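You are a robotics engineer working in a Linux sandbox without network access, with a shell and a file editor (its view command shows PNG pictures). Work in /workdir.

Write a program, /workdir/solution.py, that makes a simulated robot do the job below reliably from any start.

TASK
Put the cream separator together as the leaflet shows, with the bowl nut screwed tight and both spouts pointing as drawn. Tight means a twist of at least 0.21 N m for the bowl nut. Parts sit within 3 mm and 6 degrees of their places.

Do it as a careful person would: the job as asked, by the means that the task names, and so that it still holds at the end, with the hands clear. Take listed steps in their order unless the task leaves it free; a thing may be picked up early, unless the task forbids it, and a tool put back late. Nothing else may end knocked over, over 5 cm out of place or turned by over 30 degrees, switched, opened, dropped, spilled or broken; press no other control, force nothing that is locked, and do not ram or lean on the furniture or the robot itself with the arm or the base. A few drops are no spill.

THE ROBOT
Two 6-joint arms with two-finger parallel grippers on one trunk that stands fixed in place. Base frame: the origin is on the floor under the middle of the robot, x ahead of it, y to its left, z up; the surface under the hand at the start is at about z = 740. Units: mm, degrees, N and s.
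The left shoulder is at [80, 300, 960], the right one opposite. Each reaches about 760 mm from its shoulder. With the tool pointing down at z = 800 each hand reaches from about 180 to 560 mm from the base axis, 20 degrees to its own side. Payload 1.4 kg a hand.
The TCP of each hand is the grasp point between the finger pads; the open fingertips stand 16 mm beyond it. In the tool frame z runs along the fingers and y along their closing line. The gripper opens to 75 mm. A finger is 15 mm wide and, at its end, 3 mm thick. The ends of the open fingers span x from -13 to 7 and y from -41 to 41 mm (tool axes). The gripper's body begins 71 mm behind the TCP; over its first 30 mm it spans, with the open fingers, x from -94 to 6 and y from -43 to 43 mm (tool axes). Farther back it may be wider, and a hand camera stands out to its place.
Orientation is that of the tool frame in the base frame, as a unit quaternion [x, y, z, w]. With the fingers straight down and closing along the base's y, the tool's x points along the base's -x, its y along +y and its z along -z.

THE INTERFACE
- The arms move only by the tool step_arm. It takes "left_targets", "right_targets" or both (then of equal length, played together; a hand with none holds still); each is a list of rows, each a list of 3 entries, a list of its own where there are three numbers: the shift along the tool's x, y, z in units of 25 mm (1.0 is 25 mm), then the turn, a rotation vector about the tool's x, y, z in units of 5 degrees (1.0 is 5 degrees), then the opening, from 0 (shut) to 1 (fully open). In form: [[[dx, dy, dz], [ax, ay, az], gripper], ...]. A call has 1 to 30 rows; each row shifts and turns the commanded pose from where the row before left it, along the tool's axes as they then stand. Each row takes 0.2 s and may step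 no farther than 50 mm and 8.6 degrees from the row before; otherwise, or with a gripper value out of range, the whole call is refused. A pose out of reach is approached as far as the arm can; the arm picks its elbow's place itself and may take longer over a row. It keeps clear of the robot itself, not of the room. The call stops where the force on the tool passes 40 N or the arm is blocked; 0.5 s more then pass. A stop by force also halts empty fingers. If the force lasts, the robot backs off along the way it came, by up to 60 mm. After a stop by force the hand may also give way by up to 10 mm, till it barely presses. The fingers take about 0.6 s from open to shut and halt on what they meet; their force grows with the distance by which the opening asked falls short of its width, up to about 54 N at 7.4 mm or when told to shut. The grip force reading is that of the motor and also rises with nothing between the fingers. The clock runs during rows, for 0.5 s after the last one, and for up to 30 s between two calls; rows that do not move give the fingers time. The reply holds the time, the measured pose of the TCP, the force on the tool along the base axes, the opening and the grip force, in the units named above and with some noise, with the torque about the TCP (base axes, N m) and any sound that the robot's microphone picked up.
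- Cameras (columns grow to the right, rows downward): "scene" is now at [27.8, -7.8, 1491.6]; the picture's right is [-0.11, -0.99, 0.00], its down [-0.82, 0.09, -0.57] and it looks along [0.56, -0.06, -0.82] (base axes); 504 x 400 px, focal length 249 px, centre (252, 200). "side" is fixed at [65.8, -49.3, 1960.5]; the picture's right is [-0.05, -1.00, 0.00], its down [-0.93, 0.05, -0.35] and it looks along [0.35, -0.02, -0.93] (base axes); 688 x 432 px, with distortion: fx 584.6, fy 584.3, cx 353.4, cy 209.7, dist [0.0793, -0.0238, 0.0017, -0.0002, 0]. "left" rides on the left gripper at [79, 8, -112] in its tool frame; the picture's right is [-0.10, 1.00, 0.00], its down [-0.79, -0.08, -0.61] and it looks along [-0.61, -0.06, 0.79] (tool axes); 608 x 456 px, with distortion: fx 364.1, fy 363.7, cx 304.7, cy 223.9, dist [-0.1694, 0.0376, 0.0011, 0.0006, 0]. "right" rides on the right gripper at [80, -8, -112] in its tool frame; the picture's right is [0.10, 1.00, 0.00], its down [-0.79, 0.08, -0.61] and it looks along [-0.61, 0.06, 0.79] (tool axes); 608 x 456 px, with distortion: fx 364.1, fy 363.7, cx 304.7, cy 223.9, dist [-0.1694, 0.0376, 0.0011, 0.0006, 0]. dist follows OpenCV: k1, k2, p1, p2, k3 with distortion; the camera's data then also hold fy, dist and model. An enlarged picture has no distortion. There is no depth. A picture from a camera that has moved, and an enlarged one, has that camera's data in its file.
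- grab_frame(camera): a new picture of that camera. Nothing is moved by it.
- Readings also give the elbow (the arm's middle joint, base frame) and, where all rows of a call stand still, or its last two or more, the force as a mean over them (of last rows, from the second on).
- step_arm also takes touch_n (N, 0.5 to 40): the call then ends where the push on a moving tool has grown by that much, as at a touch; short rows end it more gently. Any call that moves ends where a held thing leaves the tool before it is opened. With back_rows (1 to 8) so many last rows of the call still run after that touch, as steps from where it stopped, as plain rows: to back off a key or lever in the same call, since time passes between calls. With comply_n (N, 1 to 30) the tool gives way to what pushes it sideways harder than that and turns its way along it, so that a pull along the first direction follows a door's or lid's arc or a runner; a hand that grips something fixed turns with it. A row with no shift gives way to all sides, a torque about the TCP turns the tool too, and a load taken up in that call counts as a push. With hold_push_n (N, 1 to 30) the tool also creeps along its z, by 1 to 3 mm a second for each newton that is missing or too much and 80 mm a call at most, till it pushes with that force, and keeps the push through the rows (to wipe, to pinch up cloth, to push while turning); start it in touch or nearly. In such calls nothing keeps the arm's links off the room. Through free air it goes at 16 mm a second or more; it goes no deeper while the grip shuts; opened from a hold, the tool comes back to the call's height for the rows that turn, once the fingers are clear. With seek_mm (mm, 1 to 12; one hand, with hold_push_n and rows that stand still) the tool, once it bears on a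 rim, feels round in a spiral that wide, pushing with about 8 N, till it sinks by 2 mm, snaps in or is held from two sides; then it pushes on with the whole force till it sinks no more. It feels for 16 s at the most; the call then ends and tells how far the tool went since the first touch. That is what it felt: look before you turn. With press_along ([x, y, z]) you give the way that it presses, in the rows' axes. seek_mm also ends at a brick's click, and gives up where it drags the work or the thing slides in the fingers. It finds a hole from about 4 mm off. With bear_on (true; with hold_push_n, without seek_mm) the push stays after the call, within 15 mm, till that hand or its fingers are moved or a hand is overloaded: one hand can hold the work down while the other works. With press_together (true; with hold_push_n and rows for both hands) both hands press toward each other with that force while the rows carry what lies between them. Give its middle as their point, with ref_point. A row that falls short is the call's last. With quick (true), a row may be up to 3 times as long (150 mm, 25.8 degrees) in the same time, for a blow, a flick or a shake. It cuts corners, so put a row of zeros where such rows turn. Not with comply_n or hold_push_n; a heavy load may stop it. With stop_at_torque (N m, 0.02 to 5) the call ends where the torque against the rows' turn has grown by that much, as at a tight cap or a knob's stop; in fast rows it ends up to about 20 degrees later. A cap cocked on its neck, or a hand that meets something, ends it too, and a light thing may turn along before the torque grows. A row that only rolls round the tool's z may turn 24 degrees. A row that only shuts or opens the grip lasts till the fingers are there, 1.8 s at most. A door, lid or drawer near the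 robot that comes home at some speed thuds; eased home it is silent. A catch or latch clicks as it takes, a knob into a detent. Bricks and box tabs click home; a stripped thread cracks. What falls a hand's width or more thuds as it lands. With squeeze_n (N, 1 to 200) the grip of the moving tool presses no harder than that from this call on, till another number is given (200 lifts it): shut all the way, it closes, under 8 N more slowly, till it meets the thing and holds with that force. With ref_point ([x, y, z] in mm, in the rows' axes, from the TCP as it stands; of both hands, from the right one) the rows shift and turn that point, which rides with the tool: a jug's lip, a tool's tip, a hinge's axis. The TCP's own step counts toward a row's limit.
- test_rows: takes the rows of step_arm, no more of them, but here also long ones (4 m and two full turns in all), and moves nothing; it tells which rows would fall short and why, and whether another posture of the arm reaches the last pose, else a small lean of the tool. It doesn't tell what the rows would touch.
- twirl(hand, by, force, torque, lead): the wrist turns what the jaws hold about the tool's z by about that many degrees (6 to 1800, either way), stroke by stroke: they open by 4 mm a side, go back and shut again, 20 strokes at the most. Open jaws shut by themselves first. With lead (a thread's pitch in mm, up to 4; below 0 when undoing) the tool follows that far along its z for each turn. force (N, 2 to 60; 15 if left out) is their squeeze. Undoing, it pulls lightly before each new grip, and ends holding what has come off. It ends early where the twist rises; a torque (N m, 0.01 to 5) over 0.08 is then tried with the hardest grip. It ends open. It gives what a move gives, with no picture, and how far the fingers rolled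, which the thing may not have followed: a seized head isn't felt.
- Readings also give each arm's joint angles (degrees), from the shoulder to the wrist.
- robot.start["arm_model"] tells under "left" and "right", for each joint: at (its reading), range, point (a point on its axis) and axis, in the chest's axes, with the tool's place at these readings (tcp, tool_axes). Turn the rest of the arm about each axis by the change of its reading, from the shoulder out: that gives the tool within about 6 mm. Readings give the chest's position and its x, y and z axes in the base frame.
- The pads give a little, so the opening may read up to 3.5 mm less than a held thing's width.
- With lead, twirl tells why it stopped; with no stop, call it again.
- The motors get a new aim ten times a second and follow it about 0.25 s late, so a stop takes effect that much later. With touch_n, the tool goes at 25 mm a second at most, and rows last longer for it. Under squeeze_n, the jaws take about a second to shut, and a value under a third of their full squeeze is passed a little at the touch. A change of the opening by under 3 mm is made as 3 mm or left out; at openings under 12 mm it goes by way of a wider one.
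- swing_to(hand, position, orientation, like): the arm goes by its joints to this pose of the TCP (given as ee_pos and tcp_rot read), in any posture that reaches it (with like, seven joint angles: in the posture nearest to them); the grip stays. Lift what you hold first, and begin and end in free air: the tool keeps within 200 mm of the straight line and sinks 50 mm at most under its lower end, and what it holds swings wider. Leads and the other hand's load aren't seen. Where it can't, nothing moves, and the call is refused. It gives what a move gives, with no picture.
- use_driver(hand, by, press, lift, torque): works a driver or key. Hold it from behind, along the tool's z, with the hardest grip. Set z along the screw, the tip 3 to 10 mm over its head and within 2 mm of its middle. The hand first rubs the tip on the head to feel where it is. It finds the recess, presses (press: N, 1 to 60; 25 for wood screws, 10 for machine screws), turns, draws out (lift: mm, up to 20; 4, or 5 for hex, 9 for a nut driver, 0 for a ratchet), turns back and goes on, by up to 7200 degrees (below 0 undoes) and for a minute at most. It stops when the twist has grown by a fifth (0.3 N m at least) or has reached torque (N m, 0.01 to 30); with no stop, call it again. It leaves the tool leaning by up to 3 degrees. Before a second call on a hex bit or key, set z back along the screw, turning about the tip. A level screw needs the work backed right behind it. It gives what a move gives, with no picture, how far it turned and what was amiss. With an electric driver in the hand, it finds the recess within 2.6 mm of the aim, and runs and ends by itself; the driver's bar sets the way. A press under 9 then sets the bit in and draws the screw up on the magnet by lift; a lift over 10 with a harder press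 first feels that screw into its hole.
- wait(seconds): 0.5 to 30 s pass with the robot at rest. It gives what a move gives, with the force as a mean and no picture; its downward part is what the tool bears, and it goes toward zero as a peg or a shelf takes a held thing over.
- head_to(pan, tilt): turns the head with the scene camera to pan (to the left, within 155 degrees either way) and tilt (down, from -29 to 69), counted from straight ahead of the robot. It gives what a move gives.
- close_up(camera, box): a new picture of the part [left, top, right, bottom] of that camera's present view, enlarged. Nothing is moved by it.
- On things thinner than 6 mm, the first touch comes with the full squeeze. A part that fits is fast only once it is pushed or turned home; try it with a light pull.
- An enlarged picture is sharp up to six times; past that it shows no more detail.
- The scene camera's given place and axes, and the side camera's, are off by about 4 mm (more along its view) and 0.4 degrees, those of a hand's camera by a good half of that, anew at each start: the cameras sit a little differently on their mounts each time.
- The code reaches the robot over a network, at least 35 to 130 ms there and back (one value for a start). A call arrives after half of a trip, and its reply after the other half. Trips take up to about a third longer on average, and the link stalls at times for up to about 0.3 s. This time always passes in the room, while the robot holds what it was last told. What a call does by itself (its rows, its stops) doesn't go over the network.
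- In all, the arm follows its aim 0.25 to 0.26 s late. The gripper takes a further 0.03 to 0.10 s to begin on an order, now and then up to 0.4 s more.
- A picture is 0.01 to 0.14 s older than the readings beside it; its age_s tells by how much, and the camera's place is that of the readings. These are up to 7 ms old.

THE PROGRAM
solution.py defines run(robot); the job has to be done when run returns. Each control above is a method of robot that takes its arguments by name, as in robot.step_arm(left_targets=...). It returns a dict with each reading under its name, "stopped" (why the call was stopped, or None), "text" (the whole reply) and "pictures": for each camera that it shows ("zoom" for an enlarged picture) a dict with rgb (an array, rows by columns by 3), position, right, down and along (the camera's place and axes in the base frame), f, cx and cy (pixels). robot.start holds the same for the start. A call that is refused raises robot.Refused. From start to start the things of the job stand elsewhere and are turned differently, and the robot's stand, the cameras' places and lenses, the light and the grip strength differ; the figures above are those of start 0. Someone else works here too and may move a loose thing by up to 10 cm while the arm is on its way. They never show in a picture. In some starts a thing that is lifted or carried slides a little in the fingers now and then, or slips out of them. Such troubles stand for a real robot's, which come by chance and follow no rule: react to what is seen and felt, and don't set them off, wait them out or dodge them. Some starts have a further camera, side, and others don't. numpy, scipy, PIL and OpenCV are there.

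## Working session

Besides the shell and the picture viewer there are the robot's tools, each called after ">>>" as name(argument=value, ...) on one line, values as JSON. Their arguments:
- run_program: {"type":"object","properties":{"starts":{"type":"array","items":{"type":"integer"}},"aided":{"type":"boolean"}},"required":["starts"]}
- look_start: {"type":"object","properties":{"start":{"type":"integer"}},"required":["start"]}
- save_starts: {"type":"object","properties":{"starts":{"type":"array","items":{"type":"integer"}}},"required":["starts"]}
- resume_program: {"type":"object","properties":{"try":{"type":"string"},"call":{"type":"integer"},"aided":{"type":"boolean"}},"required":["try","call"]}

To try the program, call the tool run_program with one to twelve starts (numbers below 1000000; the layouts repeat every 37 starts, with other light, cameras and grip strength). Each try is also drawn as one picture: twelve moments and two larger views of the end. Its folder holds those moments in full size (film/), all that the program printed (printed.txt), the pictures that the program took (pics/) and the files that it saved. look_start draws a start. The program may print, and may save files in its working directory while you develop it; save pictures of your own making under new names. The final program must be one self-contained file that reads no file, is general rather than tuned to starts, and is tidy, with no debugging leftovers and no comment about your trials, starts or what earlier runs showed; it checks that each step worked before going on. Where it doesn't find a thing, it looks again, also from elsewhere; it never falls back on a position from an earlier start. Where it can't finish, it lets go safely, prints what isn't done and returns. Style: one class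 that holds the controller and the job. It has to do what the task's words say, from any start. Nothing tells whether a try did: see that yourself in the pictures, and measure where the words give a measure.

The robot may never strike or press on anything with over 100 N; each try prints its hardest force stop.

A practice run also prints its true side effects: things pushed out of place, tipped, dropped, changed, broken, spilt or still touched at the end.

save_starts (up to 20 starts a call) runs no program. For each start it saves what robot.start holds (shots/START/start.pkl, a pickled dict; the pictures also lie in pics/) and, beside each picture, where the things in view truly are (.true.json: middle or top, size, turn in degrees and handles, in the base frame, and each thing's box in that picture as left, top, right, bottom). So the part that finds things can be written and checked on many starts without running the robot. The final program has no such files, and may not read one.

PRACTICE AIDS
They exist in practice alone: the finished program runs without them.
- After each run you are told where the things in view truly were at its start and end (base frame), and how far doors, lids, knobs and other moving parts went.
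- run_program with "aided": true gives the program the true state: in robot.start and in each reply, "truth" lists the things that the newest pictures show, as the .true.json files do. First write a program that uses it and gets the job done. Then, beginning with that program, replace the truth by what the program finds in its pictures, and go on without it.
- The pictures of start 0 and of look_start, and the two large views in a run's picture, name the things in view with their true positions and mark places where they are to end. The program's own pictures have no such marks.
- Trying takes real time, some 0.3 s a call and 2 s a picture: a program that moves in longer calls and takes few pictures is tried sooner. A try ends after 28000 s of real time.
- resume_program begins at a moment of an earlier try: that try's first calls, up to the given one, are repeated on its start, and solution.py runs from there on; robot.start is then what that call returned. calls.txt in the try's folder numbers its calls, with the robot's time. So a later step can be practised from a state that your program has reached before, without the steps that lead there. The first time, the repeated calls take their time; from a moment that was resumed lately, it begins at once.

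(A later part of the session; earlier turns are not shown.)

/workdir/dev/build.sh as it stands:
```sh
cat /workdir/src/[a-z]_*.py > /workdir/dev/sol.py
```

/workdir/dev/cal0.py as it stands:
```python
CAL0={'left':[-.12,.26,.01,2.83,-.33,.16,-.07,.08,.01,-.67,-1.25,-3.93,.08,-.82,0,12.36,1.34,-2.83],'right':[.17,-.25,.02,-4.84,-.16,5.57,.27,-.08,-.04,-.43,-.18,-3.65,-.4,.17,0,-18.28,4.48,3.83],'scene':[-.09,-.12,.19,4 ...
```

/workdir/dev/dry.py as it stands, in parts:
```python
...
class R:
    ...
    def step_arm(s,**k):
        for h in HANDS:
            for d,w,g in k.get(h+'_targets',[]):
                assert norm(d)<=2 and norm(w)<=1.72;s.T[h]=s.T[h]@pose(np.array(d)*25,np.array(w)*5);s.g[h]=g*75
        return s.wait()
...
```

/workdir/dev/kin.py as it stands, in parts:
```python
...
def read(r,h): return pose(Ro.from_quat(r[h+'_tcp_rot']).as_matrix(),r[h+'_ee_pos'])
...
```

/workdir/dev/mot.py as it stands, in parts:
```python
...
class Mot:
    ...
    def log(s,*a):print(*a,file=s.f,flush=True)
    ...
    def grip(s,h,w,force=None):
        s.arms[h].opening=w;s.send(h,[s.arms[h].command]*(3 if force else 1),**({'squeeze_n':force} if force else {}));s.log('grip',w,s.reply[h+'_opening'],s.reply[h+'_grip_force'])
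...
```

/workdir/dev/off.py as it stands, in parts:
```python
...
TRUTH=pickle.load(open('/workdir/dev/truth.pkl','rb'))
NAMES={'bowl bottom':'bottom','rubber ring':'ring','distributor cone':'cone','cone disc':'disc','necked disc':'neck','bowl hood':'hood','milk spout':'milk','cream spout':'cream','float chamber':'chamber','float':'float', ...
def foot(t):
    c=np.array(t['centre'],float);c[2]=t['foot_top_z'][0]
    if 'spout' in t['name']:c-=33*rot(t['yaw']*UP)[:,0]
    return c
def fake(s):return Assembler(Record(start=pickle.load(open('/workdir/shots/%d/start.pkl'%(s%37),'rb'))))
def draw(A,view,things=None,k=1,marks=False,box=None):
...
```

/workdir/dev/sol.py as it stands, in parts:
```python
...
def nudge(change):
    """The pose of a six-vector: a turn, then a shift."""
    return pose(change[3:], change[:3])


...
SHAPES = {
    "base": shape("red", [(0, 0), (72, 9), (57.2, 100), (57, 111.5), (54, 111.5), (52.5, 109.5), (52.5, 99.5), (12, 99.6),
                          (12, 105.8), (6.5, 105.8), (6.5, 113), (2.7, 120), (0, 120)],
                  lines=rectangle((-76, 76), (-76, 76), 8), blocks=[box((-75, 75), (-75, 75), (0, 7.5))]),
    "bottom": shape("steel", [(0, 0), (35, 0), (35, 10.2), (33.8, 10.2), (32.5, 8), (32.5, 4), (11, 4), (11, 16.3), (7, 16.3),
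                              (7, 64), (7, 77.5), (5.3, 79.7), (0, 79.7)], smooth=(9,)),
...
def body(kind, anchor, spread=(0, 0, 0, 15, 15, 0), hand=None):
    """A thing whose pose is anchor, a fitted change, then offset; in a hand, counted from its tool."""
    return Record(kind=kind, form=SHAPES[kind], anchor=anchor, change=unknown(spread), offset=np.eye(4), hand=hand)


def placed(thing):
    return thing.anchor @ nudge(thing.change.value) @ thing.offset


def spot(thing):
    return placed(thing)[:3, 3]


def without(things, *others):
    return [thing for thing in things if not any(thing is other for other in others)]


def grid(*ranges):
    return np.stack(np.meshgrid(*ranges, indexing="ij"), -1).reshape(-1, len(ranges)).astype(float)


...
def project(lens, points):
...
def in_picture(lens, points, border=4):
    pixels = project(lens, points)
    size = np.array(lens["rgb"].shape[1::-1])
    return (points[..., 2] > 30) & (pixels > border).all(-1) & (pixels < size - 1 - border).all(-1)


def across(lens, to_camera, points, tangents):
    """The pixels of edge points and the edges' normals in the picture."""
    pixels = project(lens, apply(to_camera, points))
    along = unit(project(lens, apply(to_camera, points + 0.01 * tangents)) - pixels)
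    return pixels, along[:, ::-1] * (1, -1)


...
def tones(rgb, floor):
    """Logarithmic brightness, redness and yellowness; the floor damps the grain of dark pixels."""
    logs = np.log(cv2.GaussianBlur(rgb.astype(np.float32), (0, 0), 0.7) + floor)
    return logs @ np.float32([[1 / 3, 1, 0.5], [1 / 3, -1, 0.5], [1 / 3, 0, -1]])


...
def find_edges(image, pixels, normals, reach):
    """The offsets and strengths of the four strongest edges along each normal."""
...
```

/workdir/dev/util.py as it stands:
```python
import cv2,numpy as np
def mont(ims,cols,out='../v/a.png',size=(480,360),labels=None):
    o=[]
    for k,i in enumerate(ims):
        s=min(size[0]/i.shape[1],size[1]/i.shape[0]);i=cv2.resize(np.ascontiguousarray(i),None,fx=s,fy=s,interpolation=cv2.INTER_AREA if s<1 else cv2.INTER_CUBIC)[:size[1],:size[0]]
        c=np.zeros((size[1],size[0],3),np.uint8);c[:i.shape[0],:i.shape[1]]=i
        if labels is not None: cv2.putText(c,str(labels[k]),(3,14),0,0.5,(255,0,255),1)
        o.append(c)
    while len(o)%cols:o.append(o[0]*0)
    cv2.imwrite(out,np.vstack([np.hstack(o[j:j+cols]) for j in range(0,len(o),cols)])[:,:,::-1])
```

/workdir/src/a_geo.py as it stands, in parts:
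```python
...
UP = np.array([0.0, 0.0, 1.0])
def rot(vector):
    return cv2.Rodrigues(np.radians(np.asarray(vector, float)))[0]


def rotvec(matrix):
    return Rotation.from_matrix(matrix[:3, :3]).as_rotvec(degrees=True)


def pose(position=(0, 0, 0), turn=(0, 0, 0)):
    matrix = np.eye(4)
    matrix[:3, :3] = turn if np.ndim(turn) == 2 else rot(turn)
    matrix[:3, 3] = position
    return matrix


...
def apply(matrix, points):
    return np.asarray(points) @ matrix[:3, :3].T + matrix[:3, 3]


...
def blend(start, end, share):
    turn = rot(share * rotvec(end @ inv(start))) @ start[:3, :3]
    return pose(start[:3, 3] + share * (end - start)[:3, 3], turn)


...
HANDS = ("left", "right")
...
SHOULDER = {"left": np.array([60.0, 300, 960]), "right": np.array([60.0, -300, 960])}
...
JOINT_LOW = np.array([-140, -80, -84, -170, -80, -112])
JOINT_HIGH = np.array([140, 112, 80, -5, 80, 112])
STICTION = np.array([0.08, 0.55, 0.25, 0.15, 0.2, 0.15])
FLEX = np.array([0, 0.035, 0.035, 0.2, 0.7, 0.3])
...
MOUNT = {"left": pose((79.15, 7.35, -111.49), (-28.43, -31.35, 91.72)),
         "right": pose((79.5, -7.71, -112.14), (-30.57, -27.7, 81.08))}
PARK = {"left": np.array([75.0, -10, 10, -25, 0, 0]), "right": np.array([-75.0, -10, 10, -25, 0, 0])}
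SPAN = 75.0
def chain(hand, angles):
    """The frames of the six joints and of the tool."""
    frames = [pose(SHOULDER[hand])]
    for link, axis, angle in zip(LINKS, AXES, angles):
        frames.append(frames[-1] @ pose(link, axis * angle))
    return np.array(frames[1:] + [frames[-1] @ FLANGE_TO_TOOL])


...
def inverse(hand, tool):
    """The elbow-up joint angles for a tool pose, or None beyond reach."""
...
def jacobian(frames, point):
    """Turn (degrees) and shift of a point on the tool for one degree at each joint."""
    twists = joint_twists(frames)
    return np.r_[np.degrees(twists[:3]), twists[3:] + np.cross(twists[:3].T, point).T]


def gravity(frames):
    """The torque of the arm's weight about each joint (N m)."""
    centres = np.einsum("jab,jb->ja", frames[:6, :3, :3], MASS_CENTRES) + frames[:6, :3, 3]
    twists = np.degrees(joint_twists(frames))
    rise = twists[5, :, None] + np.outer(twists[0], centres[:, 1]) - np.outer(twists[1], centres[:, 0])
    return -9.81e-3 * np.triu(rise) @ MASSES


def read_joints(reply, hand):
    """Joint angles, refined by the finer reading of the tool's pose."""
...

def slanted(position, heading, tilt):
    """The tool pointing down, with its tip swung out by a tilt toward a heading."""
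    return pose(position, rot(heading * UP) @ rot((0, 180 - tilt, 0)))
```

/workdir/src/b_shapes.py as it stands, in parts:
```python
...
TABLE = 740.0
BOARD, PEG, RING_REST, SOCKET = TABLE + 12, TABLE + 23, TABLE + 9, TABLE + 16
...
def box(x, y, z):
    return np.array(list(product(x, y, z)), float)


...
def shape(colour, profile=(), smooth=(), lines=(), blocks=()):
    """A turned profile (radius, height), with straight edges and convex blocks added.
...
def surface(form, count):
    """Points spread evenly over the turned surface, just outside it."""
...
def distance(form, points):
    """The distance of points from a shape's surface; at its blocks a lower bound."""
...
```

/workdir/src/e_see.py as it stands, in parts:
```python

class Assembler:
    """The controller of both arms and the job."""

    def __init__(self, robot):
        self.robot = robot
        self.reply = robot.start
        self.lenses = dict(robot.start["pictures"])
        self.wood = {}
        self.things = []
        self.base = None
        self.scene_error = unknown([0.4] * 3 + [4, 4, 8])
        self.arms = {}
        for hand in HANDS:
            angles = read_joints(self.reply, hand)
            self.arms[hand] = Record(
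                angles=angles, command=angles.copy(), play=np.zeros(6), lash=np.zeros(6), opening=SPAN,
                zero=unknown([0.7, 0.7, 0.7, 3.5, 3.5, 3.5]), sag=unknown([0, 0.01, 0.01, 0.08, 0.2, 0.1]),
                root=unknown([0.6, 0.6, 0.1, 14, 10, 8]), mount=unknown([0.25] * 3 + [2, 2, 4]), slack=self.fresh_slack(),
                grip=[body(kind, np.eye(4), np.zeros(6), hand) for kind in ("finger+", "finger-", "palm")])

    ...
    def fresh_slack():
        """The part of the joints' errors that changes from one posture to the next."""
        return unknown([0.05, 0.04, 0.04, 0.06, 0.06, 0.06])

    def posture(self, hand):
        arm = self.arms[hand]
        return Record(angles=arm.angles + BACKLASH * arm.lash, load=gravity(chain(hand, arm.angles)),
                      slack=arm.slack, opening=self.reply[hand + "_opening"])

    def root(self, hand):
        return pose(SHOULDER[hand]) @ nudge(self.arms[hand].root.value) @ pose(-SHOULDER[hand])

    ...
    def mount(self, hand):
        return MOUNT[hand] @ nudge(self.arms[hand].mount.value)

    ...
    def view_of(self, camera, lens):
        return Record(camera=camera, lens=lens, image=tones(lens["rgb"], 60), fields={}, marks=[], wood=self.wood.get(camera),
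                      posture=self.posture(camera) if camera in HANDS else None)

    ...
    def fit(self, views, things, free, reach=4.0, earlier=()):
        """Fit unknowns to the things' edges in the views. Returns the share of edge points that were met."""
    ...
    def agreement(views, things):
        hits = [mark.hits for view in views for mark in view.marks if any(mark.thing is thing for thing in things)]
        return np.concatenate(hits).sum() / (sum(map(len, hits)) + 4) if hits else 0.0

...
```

```bash
cd /workdir/dev; cat > ../src/g_move.py <<'E'

    # -------------------------------------------------------------- moving

    def solve(self, hand, tool):
        """The joint readings at which the tool truly has a pose; None beyond the arm's range."""
        arm = self.arms[hand]
        angles = inverse(hand, inv(self.root(hand)) @ tool)
        if angles is None:
            return None
        angles = angles - arm.zero.value - arm.slack.value
        angles = angles - (FLEX + arm.sag.value) * gravity(chain(hand, angles))
        return angles if room(angles) > -4 else None

    def clearance(self, hand, path, opening, load=None, ignore=()):
        """For each posture, the least gap between the hand with its load and all else, up to 40 mm."""
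        frames = self.root(hand) @ np.array([chain(hand, angles + self.arms[hand].zero.value) for angles in path])
        balls = hand_balls(hand, opening)
        if load is not None:
            skin = apply(placed(load), np.vstack([surface(load.form, 120), *load.form.blocks]))
            balls = np.r_[balls, np.c_[skin, np.zeros(len(skin))]]
        points = np.concatenate([np.array([apply(tool, balls[:, :3]) for tool in frames[:, -1]]), frames[:, 3:4, :3, 3]], 1)
        radii = np.tile(np.r_[balls[:, 3], 45], (len(path), 1))
        gaps = np.minimum(np.where(radii > 5, points[..., 2] - radii - TABLE, 40), 40)
        for thing in without(self.things + self.fixtures, *ignore):
            if not thing.hand:
                local = apply(inv(placed(thing)), points)
                near = norm(local - thing.form.middle, axis=2) < thing.form.bound + radii + gaps
                if near.any():
                    gaps[near] = np.minimum(gaps[near], distance(thing.form, local[near]) - radii[near])
        return gaps.min(1)

    def rows(self, hand, path):
        """The rows that lead the command through joint postures, none of them too long."""
        rows, last = [], forward(hand, self.arms[hand].command)
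        for tool in (forward(hand, angles) for angles in path):
            count = int(max(norm((tool - last)[:3, 3]) / 48, norm(rotvec(inv(last) @ tool)) / 8.4)) + 1
            for between in [blend(last, tool, (i + 1) / count) for i in range(count)]:
                step, last = inv(last) @ between, between
                rows.append([(step[:3, 3] / 25).tolist(), (rotvec(step) / 5).tolist(), self.arms[hand].opening / SPAN])
        return rows

    def send(self, hand, path, **options):
        """Command joint postures in turn. A stop on the way is a trouble."""
        arm = self.arms[hand]
        rows, before, start = self.rows(hand, path), arm.command, arm.angles
        for first in range(0, len(rows), 30):
            self.reply = self.robot.step_arm(**{hand + "_targets": rows[first:first + 30]}, **options)
            if self.reply["stopped"]:
                break
        arm.angles, arm.command = read_joints(self.reply, hand), np.array(path[-1])
        lately = arm.angles - start - (np.array([before, *path][-4:][0]) - before)
        arm.lash = np.clip(arm.lash + lately / 0.2, -1, 1)
        strain = np.clip(arm.play + arm.command - before - arm.angles + start, -STICTION, STICTION)
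        arm.play = np.where(abs(lately) > 0.12, np.sign(lately) * STICTION, strain)
        if self.reply["stopped"]:
            arm.command, arm.play = arm.angles.copy(), np.zeros(6)
            raise Trouble(self.reply["stopped"])

    def follow(self, hand, path, **options):
        """Move the joints by as much as a path does, taking up their friction where they reverse."""
        arm = self.arms[hand]
        origin, play, commands = arm.command - arm.play - path[0], arm.play, []
        for last, angles in zip(path, path[1:]):
            play = np.clip(play + 8 * STICTION * (angles - last), -STICTION, STICTION)
            commands.append(origin + angles + play)
        self.send(hand, commands, **options)

    def trace(self, hand, tools, **options):
        path = [self.solve(hand, tool) for tool in tools]
        if any(angles is None for angles in path):
            raise Trouble("a pose is out of reach")
        self.follow(hand, path, **options)

    def line(self, hand, goal, step=8.0, **options):
        """Move the tool straight to a pose."""
        start = self.tool(hand)
        count = int(max(norm((goal - start)[:3, 3]) / step, norm(rotvec(goal @ inv(start))) / 5)) + 1
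        self.trace(hand, [blend(start, goal, share) for share in np.linspace(0, 1, count + 1)], **options)

    def settle(self, hand, goal, point, tolerance=0.7, tries=10):
        """Edge a point of the tool up to its goal, each time with the few joints that help most."""
        arm, weights = self.arms[hand], np.array([1.5, 1.5, 1, 1, 1, 0.7])
        masks, spent = grid(*[(0, 1)] * 6), np.zeros(3)
        for _ in range(tries):
            tool = self.tool(hand)
            error = np.r_[rotvec(goal @ inv(tool)), apply(goal, point) - apply(tool, point)]
            if norm(error[3:5]) < tolerance and abs(error[5]) < 1.5 * tolerance and norm(error[:3]) < max(1, tolerance):
                return
            frames = chain(hand, arm.angles)
            slope = jacobian(frames, apply(frames[-1], point))
            slopes = slope * weights[:, None] * masks[:, None]
            moves = np.linalg.solve(slopes.mT @ slopes + 0.15 * np.eye(6), (slopes.mT @ (error * weights))[..., None])
            costs = (((slopes @ moves)[..., 0] - error * weights) ** 2).sum(1)
            moves = moves[..., 0]
            move = 0.8 * moves[np.argmin(costs + (0.15 * moves**2 + 0.04 * masks + 0.08 * (moves * arm.play < 0)).sum(1))]
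            self.send(hand, [arm.command + move + (move != 0) * (np.sign(move) * STICTION - arm.play)])
            spent += slope[3:] @ move - apply(self.tool(hand), point) + apply(tool, point)
            if norm(spent) > 16:
                raise Trouble("the hand is held back")

    def lifted(self, hand, angles, height):
        """A like posture with the tool at least so high."""
        tool = forward(hand, angles)
        outward = rot(angles[0] * UP)
        for pull, tip in sorted(product(range(0, 250, 30), range(0, 50, 10)), key=lambda pair: pair[0] + 9 * pair[1]):
            position = tool[:3, 3] + max(0, height - tool[2, 3]) * UP - pull * outward[:, 0]
            higher = inverse(hand, pose(position, rot(-tip * outward[:, 1]) @ tool[:3, :3]))
            if higher is not None and room(higher) > min(room(angles), 0) - 0.1:
                return higher
        return angles

    def travel(self, hand, goal):
        """Go to a posture by the joints, rising as far as it takes to stay clear of everything."""
        arm, routes = self.arms[hand], []
        for height in (0, 880, 930, 980, 1030, 1080, 1130, 1180):
            path = paced(hand, [arm.angles, self.lifted(hand, arm.angles, height), self.lifted(hand, goal, height), goal])
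            gaps = self.clearance(hand, path, max(arm.opening, self.reply[hand + "_opening"]), self.held(hand))
            routes.append((len(path) + ((40 - gaps) ** 3).sum() / 300, height, path))
            if gaps.min() > 35:
                break
        self.follow(hand, min(routes)[2])
        arm.slack = self.fresh_slack()
        if self.held(hand) is None:
            arm.command = arm.angles + np.clip(arm.command - arm.angles, -STICTION - 0.3, STICTION + 0.3)

    def park(self, hand):
        if abs(self.arms[hand].angles - PARK[hand]).max() > 6:
            self.travel(hand, PARK[hand])

    def held(self, hand):
        return next((thing for thing in self.things if thing.hand == hand), None)

    def work_fingers(self, hand, opening, force=200):
        """Open or shut the fingers and wait until they stand still."""
        arm = self.arms[hand]
        arm.opening = float(opening)
        for _ in range(5):
            before = self.reply[hand + "_opening"]
            self.send(hand, [arm.command], squeeze_n=force)
            if min(abs(self.reply[hand + "_opening"] - np.array([before, opening]))) < 0.7:
                break
        return self.reply[hand + "_opening"]
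E
python - <<'E'
s=open('/workdir/src/a_geo.py').read()
s=s.replace('''def slanted(''','''def room(angles):
    """How far the joints are from the ends of their working range."""
    return min((angles - JOINT_LOW).min(), (JOINT_HIGH - angles).min())


def paced(hand, corners):
    """Postures one row apart along a polygon in joint space, starting and ending gently."""
    dense = np.vstack([np.linspace(a, b, 5, endpoint=False) for a, b in zip(corners, corners[1:])] + corners[-1:])
    tools = [forward(hand, angles) for angles in dense]
    time = np.cumsum([0] + [max(norm((b - a)[:3, 3]) / 34, norm(rotvec(inv(a) @ b)) / 7.5) for a, b in zip(tools, tools[1:])])
    count = int(time[-1]) + 3
    way = np.cumsum([0] + [min(3, i + 1, count - i) for i in range(count)] + [0])
    return np.array([np.interp(way / way[-1] * time[-1], time, joint) for joint in dense.T]).T


def hand_balls(hand, opening):
    """Balls (x, y, z, radius) that fill the fingers, the gripper's body and its camera."""
    balls = [(81, MOUNT[hand][1, 3], -115, 18), (50, 0, -122, 13), (22, 0, -122, 13), (-44, 0, -125, 45), (-44, 0, -166, 45)]
    balls += product((-76, -44, -12), (-27, 0, 27), [-86], [22])
    for z in (14.5, 11, 7, 2, -4, -11, -19, -28, -39, -52, -64):
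        half = np.interp(z, (-53, -13, 15), (12, 3.8, 1.5))
        back = np.interp(z, (-53, -18, 15), (-94, -38, -4.5))
        for x in np.linspace(back + half, 6.5 - half, int((6.5 - back) / (2.2 * half))):
            balls += [(x, side * (opening / 2 + half), z, half) for side in (1, -1)]
    return np.array(balls)


def slanted(''')
open('/workdir/src/a_geo.py','w').write(s)
s=open('/workdir/src/b_shapes.py').read()
s=s.replace('''    "palm":''','''    "stand": shape(None, blocks=[box((-100, 174), (-434, 434), (700, 859))]),
    "shoulder": shape(None, [(0, -200), (88, -200), (88, 75), (0, 75)]),
    "palm":''')
open('/workdir/src/b_shapes.py','w').write(s)
s=open('/workdir/src/e_see.py').read()
s=s.replace('''        self.base = None
''','''        self.fixtures = [body("stand", np.eye(4))] + [body("shoulder", pose(SHOULDER[hand])) for hand in HANDS]
        self.base = None
''').replace('''

class Assembler''','''

Trouble = RuntimeError


class Assembler''')
open('/workdir/src/e_see.py','w').write(s)
E
cat >> off.py <<'E'
from cal0 import CAL0
def setcal(A):
    for h in HANDS:
        c=np.array(CAL0[h]);a=A.arms[h];a.zero.value,a.mount.value,a.root.value=c[:6],c[6:12],c[12:]
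    A.scene_error.value=np.array(CAL0['scene'])
def oldlog(A,f):
    V=[]
    for e in pickle.load(open(f,'rb')):
        if e[0]=='move':
            A.reply=e[3];a=A.arms[e[1]];n=read_joints(e[3],e[1]);a.lash=np.clip(a.lash+(n-a.angles)/.2,-1,1);a.angles=n;a.slack=A.fresh_slack()
        else:v=A.view_of(e[1],e[2]);v.tag=e[5];V.append(v)
    return V
def things0(A):
    T=[body(NAMES[t['name']],pose(foot(t),t['yaw']*UP*('spout' in t['name'])),(0,0,2*('spout' in t['name']),.5,.5,0)) for t in TRUTH[0]]
    T+=[body('base',pose((450.1,-120,740)),(0,0,3,5,5,0)),body('nut',pose((579,-182.2,740))),body('tank',pose((542,262,740))),body('plug',pose((337.4,-439.6,756)))]
    T+=[body('peg',pose(np.r_[spot(t)[:2],BOARD])) for t in T if t.kind in('disc','neck')]+[body('rack',pose((337.4,-439.6,740),-2*UP)),body('rest',pose((480,-379,740),-68*UP),(0,0,9,1,1,0))]
    A.things=T;return {t.kind:t for t in T}
E
cat > t.py <<'E'
from off import *
A=fake(0);setcal(A);K=things0(A);V=[v for v in oldlog(A,'../runs/006_start0/log.pkl') if v.tag][:230]
import collections;print(collections.Counter(v.tag for v in V))
T=[t for t in A.things if t.kind not in('peg','rack','rest','tank','plug')]
free=[A.scene_error]+[getattr(A.arms[h],k) for h in HANDS for k in('zero','sag','root','mount')]+[t.change for t in T]+list({id(v.posture.slack):v.posture.slack for v in V if v.posture}.values())
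t0=time.time();print(A.fit(V,T,free,3),time.time()-t0)
for h in HANDS:print(h,*[getattr(A.arms[h],k).value for k in('zero','sag','root','mount')])
print(A.scene_error.value,np.std([v.posture.slack.value for v in V if v.posture],0))
for t in T:print(t.kind,spot(t),'%.2f'%A.agreement(V,[t]),end='; ')
for v in V:v.image=None;v.marks=[]
A.robot=None;pickle.dump((A,V),open('v006.pkl','wb'))
E
python t.py
```

```text
Counter({'grip': 42, 'own': 14, 'float': 9, 'nut': 9, 'bottom': 8, 'ring': 6, 'disc2': 6, 'cone': 5, 'chamber': 5, 'spindle': 5, 'neck': 2, 'hood': 2, 'milk': 2, 'disc': 1, 'cream': 1, 'plug': 1, 'tank': 1, 'base': 1, 'rack': 1})
0.7119421170973131 6.040696620941162
left [-0.4   0.4   0.32  2.59 -0.33  0.53] [ 0.   -0.    0.   -0.02 -0.    0.  ] [-0.03 -1.17 -0.01 13.65  2.27 -2.8 ] [-0.01  0.08  0.1  -0.95 -1.29 -3.9 ]
right [ 0.11 -0.54  0.13 -4.85 -0.08  5.61] [ 0.    0.01  0.    0.03  0.23 -0.01] [ -0.43   0.18   0.   -18.14   4.59   3.6 ] [ 0.3  -0.06 -0.06 -0.52 -0.19 -3.3 ]
[  0.    -0.13   0.17   5.16   2.84 -11.64] [0.06 0.02 0.02 0.03 0.03 0.03]
bottom [ 608.22 -279.92  740.  ] 0.65; ring [ 479.7  -379.01  749.  ] 0.85; cone [ 558.19 -527.76  740.  ] 0.61; disc [ 300.85 -315.18  763.  ] 0.89; disc [ 297.92 -397.04  763.  ] 0.85; disc [ 295.04 -478.86  763.  ] 0.82; disc [ 292.14 -560.7   763.  ] 0.76; disc [ 382.67 -318.09  763.  ] 0.92; disc [ 379.8  -399.94  763.  ] 0.88; disc [ 374.03 -563.58  763.  ] 0.73; neck [ 376.91 -481.78  763.  ] 0.74; hood [ 604.38 -399.07  740.  ] 0.83; milk [538.98  63.95 740.  ] 0.63; cream [353.78 385.05 740.  ] 0.69; chamber [393.06  66.33 740.  ] 0.70; float [ 293.11 -103.86  740.  ] 0.89; base [ 450.02 -120.23  740.  ] 0.58; nut [ 578.88 -182.32  740.  ] 0.83; 
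```

```bash
cd /workdir/dev; cat >> off.py <<'E'
def load(f):
    A,V=pickle.load(open(f,'rb'))
    for t in A.things+[g for h in HANDS for g in A.arms[h].grip]:t.form=SHAPES[t.kind]
    for v in V:v.image=tones(v.lens['rgb'],60);v.fields={};v.marks=[]
    return A,V
E
cat > t.py <<'E'
from off import *
A,V=load('v006.pkl');K={t.kind:t for t in A.things};ims=[]
def g(tag,i):return [v for v in V if v.tag==tag][i]
for tag,i in[('ring',0),('ring',2),('ring',4),('disc2',2),('plug',0),('base',0)]:
    v=g(tag,i);im=draw(A,v);ims.append(im if v.camera=='scene' else im[::-1,::-1])
F=pickle.load(open('../runs/015_start0/fing.pkl','rb'));print([(f[0],f[1],f[2]) for f in F])
for h,o,b,p in [F[i] for i in(0,3,5)]:
    A.reply[h+'_opening']=o;v=A.view_of(h,p);ims.append(draw(A,v,A.arms[h].grip[:2])[::-1,::-1])
mont(ims,3,size=(608,456))
E
python t.py
```

```text
[('left', 74.9, None), ('left', 74.9, [150, 130, 460, 362]), ('left', 74.9, [190, 150, 310, 240]), ('left', 74.9, [300, 150, 420, 240]), ('left', 50.0, None), ('left', 50.0, [150, 130, 460, 362]), ('left', 50.0, [190, 150, 310, 240]), ('left', 50.0, [300, 150, 420, 240]), ('left', 29.9, None), ('left', 29.9, [150, 130, 460, 362]), ('left', 29.9, [190, 150, 310, 240]), ('left', 29.9, [300, 150, 420, 240]), ('left', 11.9, None), ('left', 11.9, [150, 130, 460, 362]), ('left', 11.9, [190, 150, 310, 240]), ('left', 11.9, [300, 150, 420, 240]), ('right', 74.9, None), ('right', 74.9, [150, 130, 460, 362]), ('right', 74.9, [190, 150, 310, 240]), ('right', 74.9, [300, 150, 420, 240]), ('right', 50.0, None), ('right', 50.0, [150, 130, 460, 362]), ('right', 50.0, [190, 150, 310, 240]), ('right', 50.0, [300, 150, 420, 240]), ('right', 29.9, None), ('right', 29.9, [150, 130, 460, 362]), ('right', 29.9, [190, 150, 310, 240]), ('right',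 29.9, [300, 150, 420, 240]), ('right', 11.9, None), ('right', 11.9, [150, 130, 460, 362]), ('right', 11.9, [190, 150, 310, 240]), ('right', 11.9, [300, 150, 420, 240])]
```

View /workdir/v/a.png

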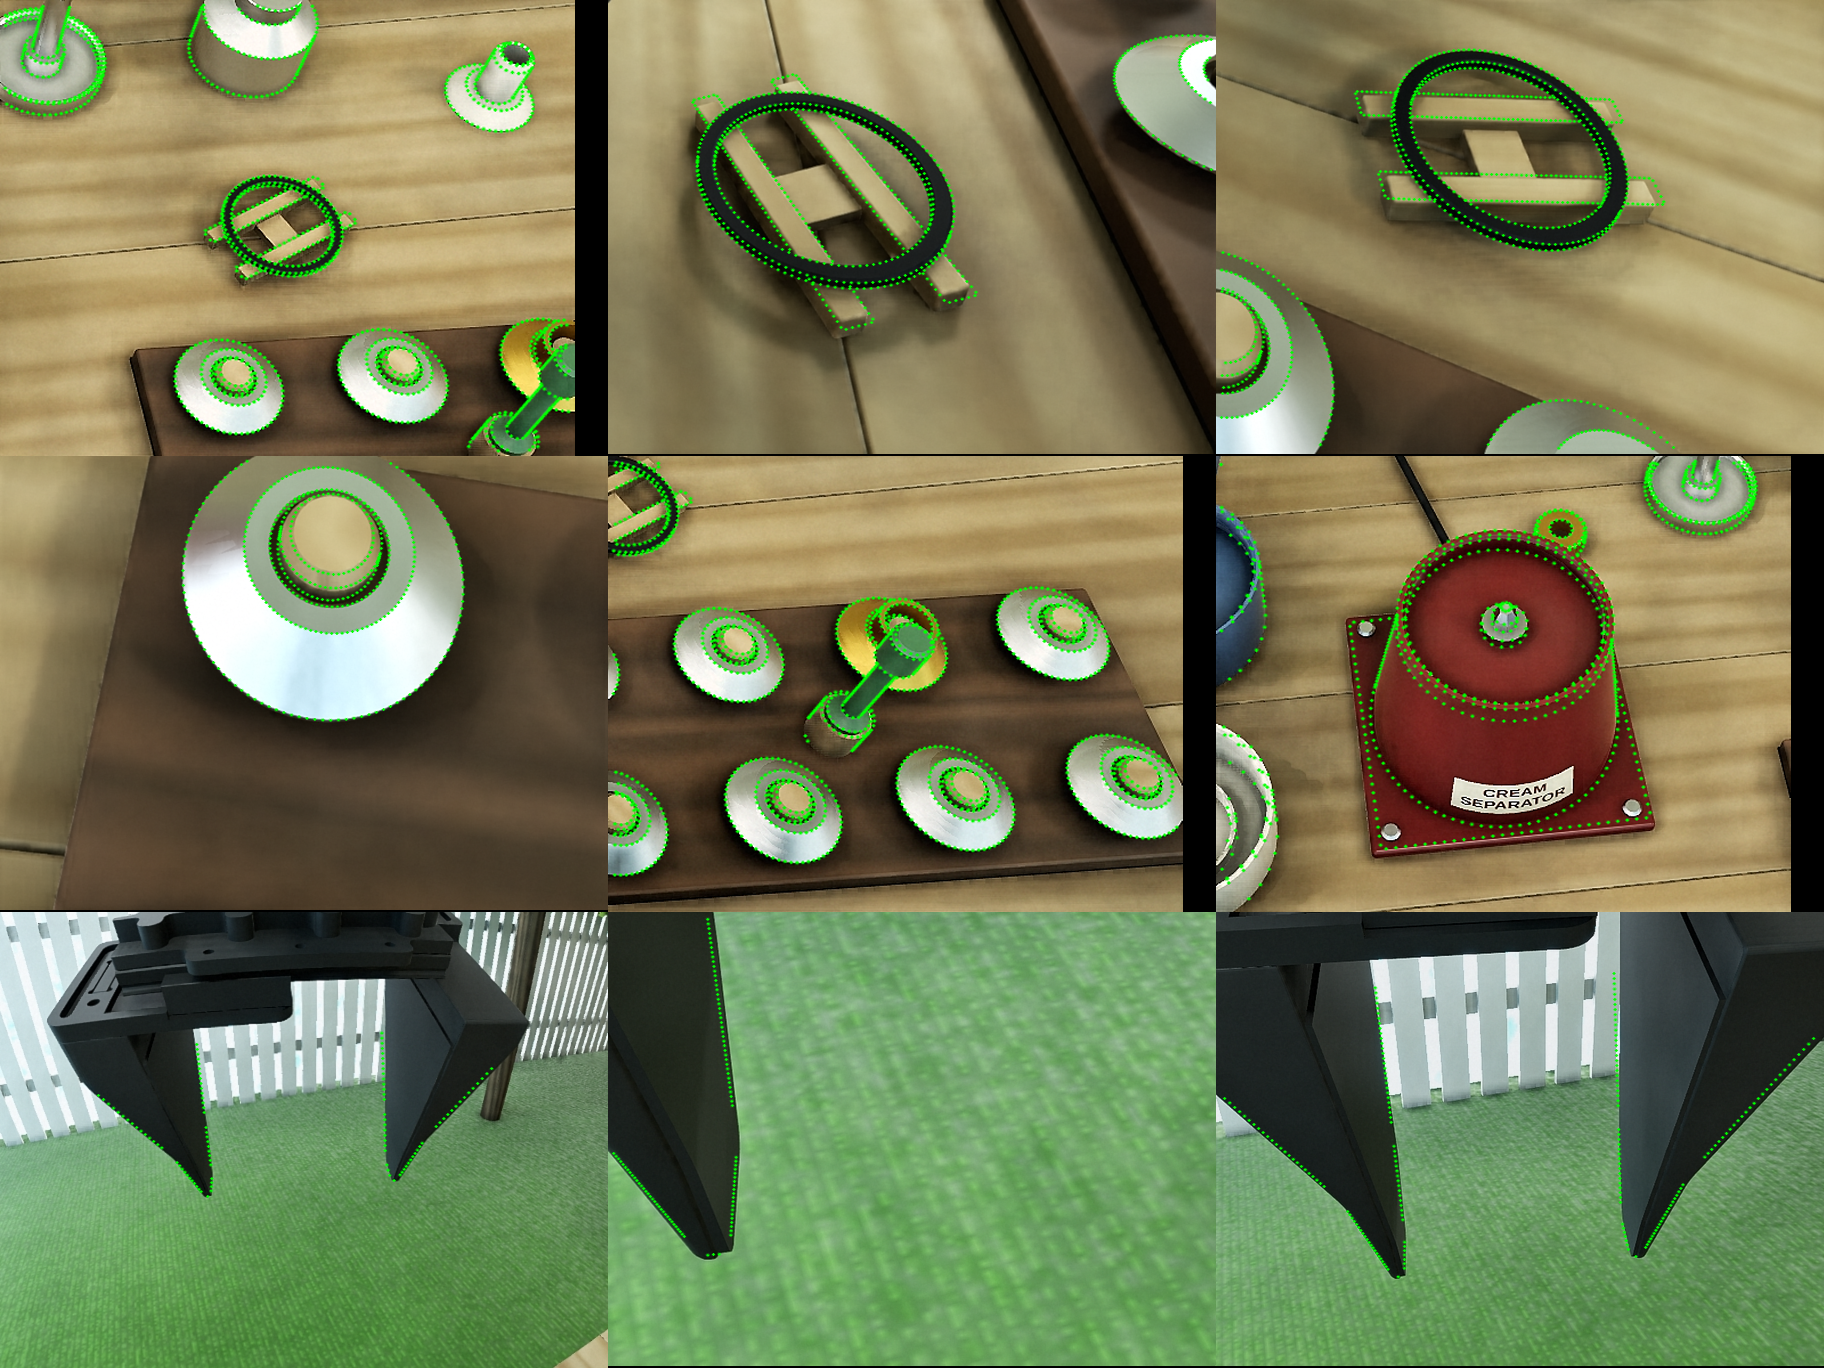

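```bash
cd /workdir/dev; cat > t.py <<'E'
from off import *
from scipy.optimize import least_squares
A,V=load('v006.pkl')
F=pickle.load(open('../runs/015_start0/fing.pkl','rb'))
O=[(6.5,np.interp(z,(-46,-18,-11,12),(21,9.4,7.2,2.9)),z) for z in(12,6,0,-6,-10,-18,-24,-32,-40,-46)]
I=[(-6.5,.1,13),(-10,.2,9.3),(-14,.3,5),(-19,.5,0),(-24,.6,-5),(-30,.9,-10.5),(-37,1.1,-17),(-44,1.4,-24)]
P=np.array(O+I+[(6.5,1.2,15),(2,0,15)]);Tn=np.array([(0,-.25,1)]*len(O)+[(1,0,1)]*len(I)+[(0,1,0),(1,0,0)],float);D=np.array([(0,1,0)]*(len(P)-2)+[(0,0,1)]*2,float)
obs=[]
for h,o,b,p in F:
    if b is None:continue
    A.reply[h+'_opening']=o;v=A.view_of(h,p)
    for s in(1,-1):
        M=inv(A.mount(h))@pose((0,s*o/2,0));m=np.array([1,s,1]);px,n=across(p,M,P*m,Tn*m);ok=in_picture(p,apply(M,P*m),12)
        of,st=find_edges(v.image,px,n,int(p['f']/137*1.8))
        for i in np.flatnonzero(ok&(st[:,0]>.12)):obs.append((h,s,o,i,p,px[i]+of[i,0]*n[i],n[i]))
print(len(obs))
def res(x):
    r=[];Ms={h:inv(A.mount(h)@nudge(x[6*k:6*k+6])) for k,h in enumerate(HANDS)};d=x[12:].reshape(2,-1)
    for h,s,o,i,p,q,n in obs:
        X=(P[i]+D[i]*d[int(s<0),i]+[0,o/2,0])*[1,s,1];r.append((project(p,apply(Ms[h],X))-q)@n*137/p['f']/.15)
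    return np.r_[r,x[:12]/np.tile([.1,.1,.1,.4,.4,.5],2),x[12:]/5,(d[0]-d[1])/.5]
R=least_squares(res,np.zeros(12+2*len(P)),loss='soft_l1');print(R.x[:12],np.median(abs(R.fun))*.15)
d=R.x[12:].reshape(2,-1)
for i in range(len(P)):print(P[i],d[:,i],P[i]+D[i]*d[:,i].mean(),sum(o[3]==i for o in obs),'%.2f'%(np.std([r for r,o in zip(R.fun,obs) if o[3]==i])*.15))
E
python t.py
```

```text
448
[ 0.3   0.   -0.09  0.31  0.11  0.85  0.03 -0.01  0.04 -0.   -1.05  0.52] 0.03530721338804719
[ 6.5  2.9 12. ] [0.89 0.93] [ 6.5   3.81 12.  ] 32 0.14
[6.5  4.02 6.  ] [0.81 0.86] [6.5  4.86 6.  ] 32 0.36
[6.5  5.14 0.  ] [0.73 0.75] [6.5  5.88 0.  ] 31 0.05
[ 6.5   6.27 -6.  ] [0.65 0.67] [ 6.5   6.92 -6.  ] 28 0.10
[  6.5    7.01 -10.  ] [0.59 0.63] [  6.5    7.62 -10.  ] 28 0.04
[  6.5   9.4 -18. ] [0.92 0.91] [  6.5   10.32 -18.  ] 28 0.05
[  6.5   11.89 -24.  ] [0.93 0.92] [  6.5   12.81 -24.  ] 20 0.05
[  6.5  15.2 -32. ] [0.91 0.97] [  6.5   16.14 -32.  ] 12 0.07
[  6.5   18.51 -40.  ] [0.91 0.94] [  6.5   19.44 -40.  ] 12 0.02
[  6.5  21.  -46. ] [0.93 0.99] [  6.5   21.96 -46.  ] 8 0.03
[-6.5  0.1 13. ] [-0.12 -0.14] [-6.5  -0.03 13.  ] 28 0.06
[-10.    0.2   9.3] [-0.19 -0.22] [-10.   -0.    9.3] 31 0.05
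[-14.    0.3   5. ] [-0.29 -0.28] [-14.     0.01   5.  ] 30 0.29
[-19.    0.5   0. ] [-0.32 -0.31] [-19.     0.18   0.  ] 16 0.39
[-24.    0.6  -5. ] [-0.03 -0.09] [-24.     0.54  -5.  ] 16 0.21
[-30.    0.9 -10.5] [0.15 0.09] [-30.     1.02 -10.5 ] 16 0.21
[-37.    1.1 -17. ] [0.43 0.38] [-37.    1.5 -17. ] 15 0.67
[-44.    1.4 -24. ] [0.68 0.67] [-44.     2.07 -24.  ] 16 0.18
[ 6.5  1.2 15. ] [1.66 1.02] [ 6.5   1.2  16.34] 17 0.77
[ 2.  0. 15.] [0.74 0.84] [ 2.    0.   15.79] 32 0.36
```

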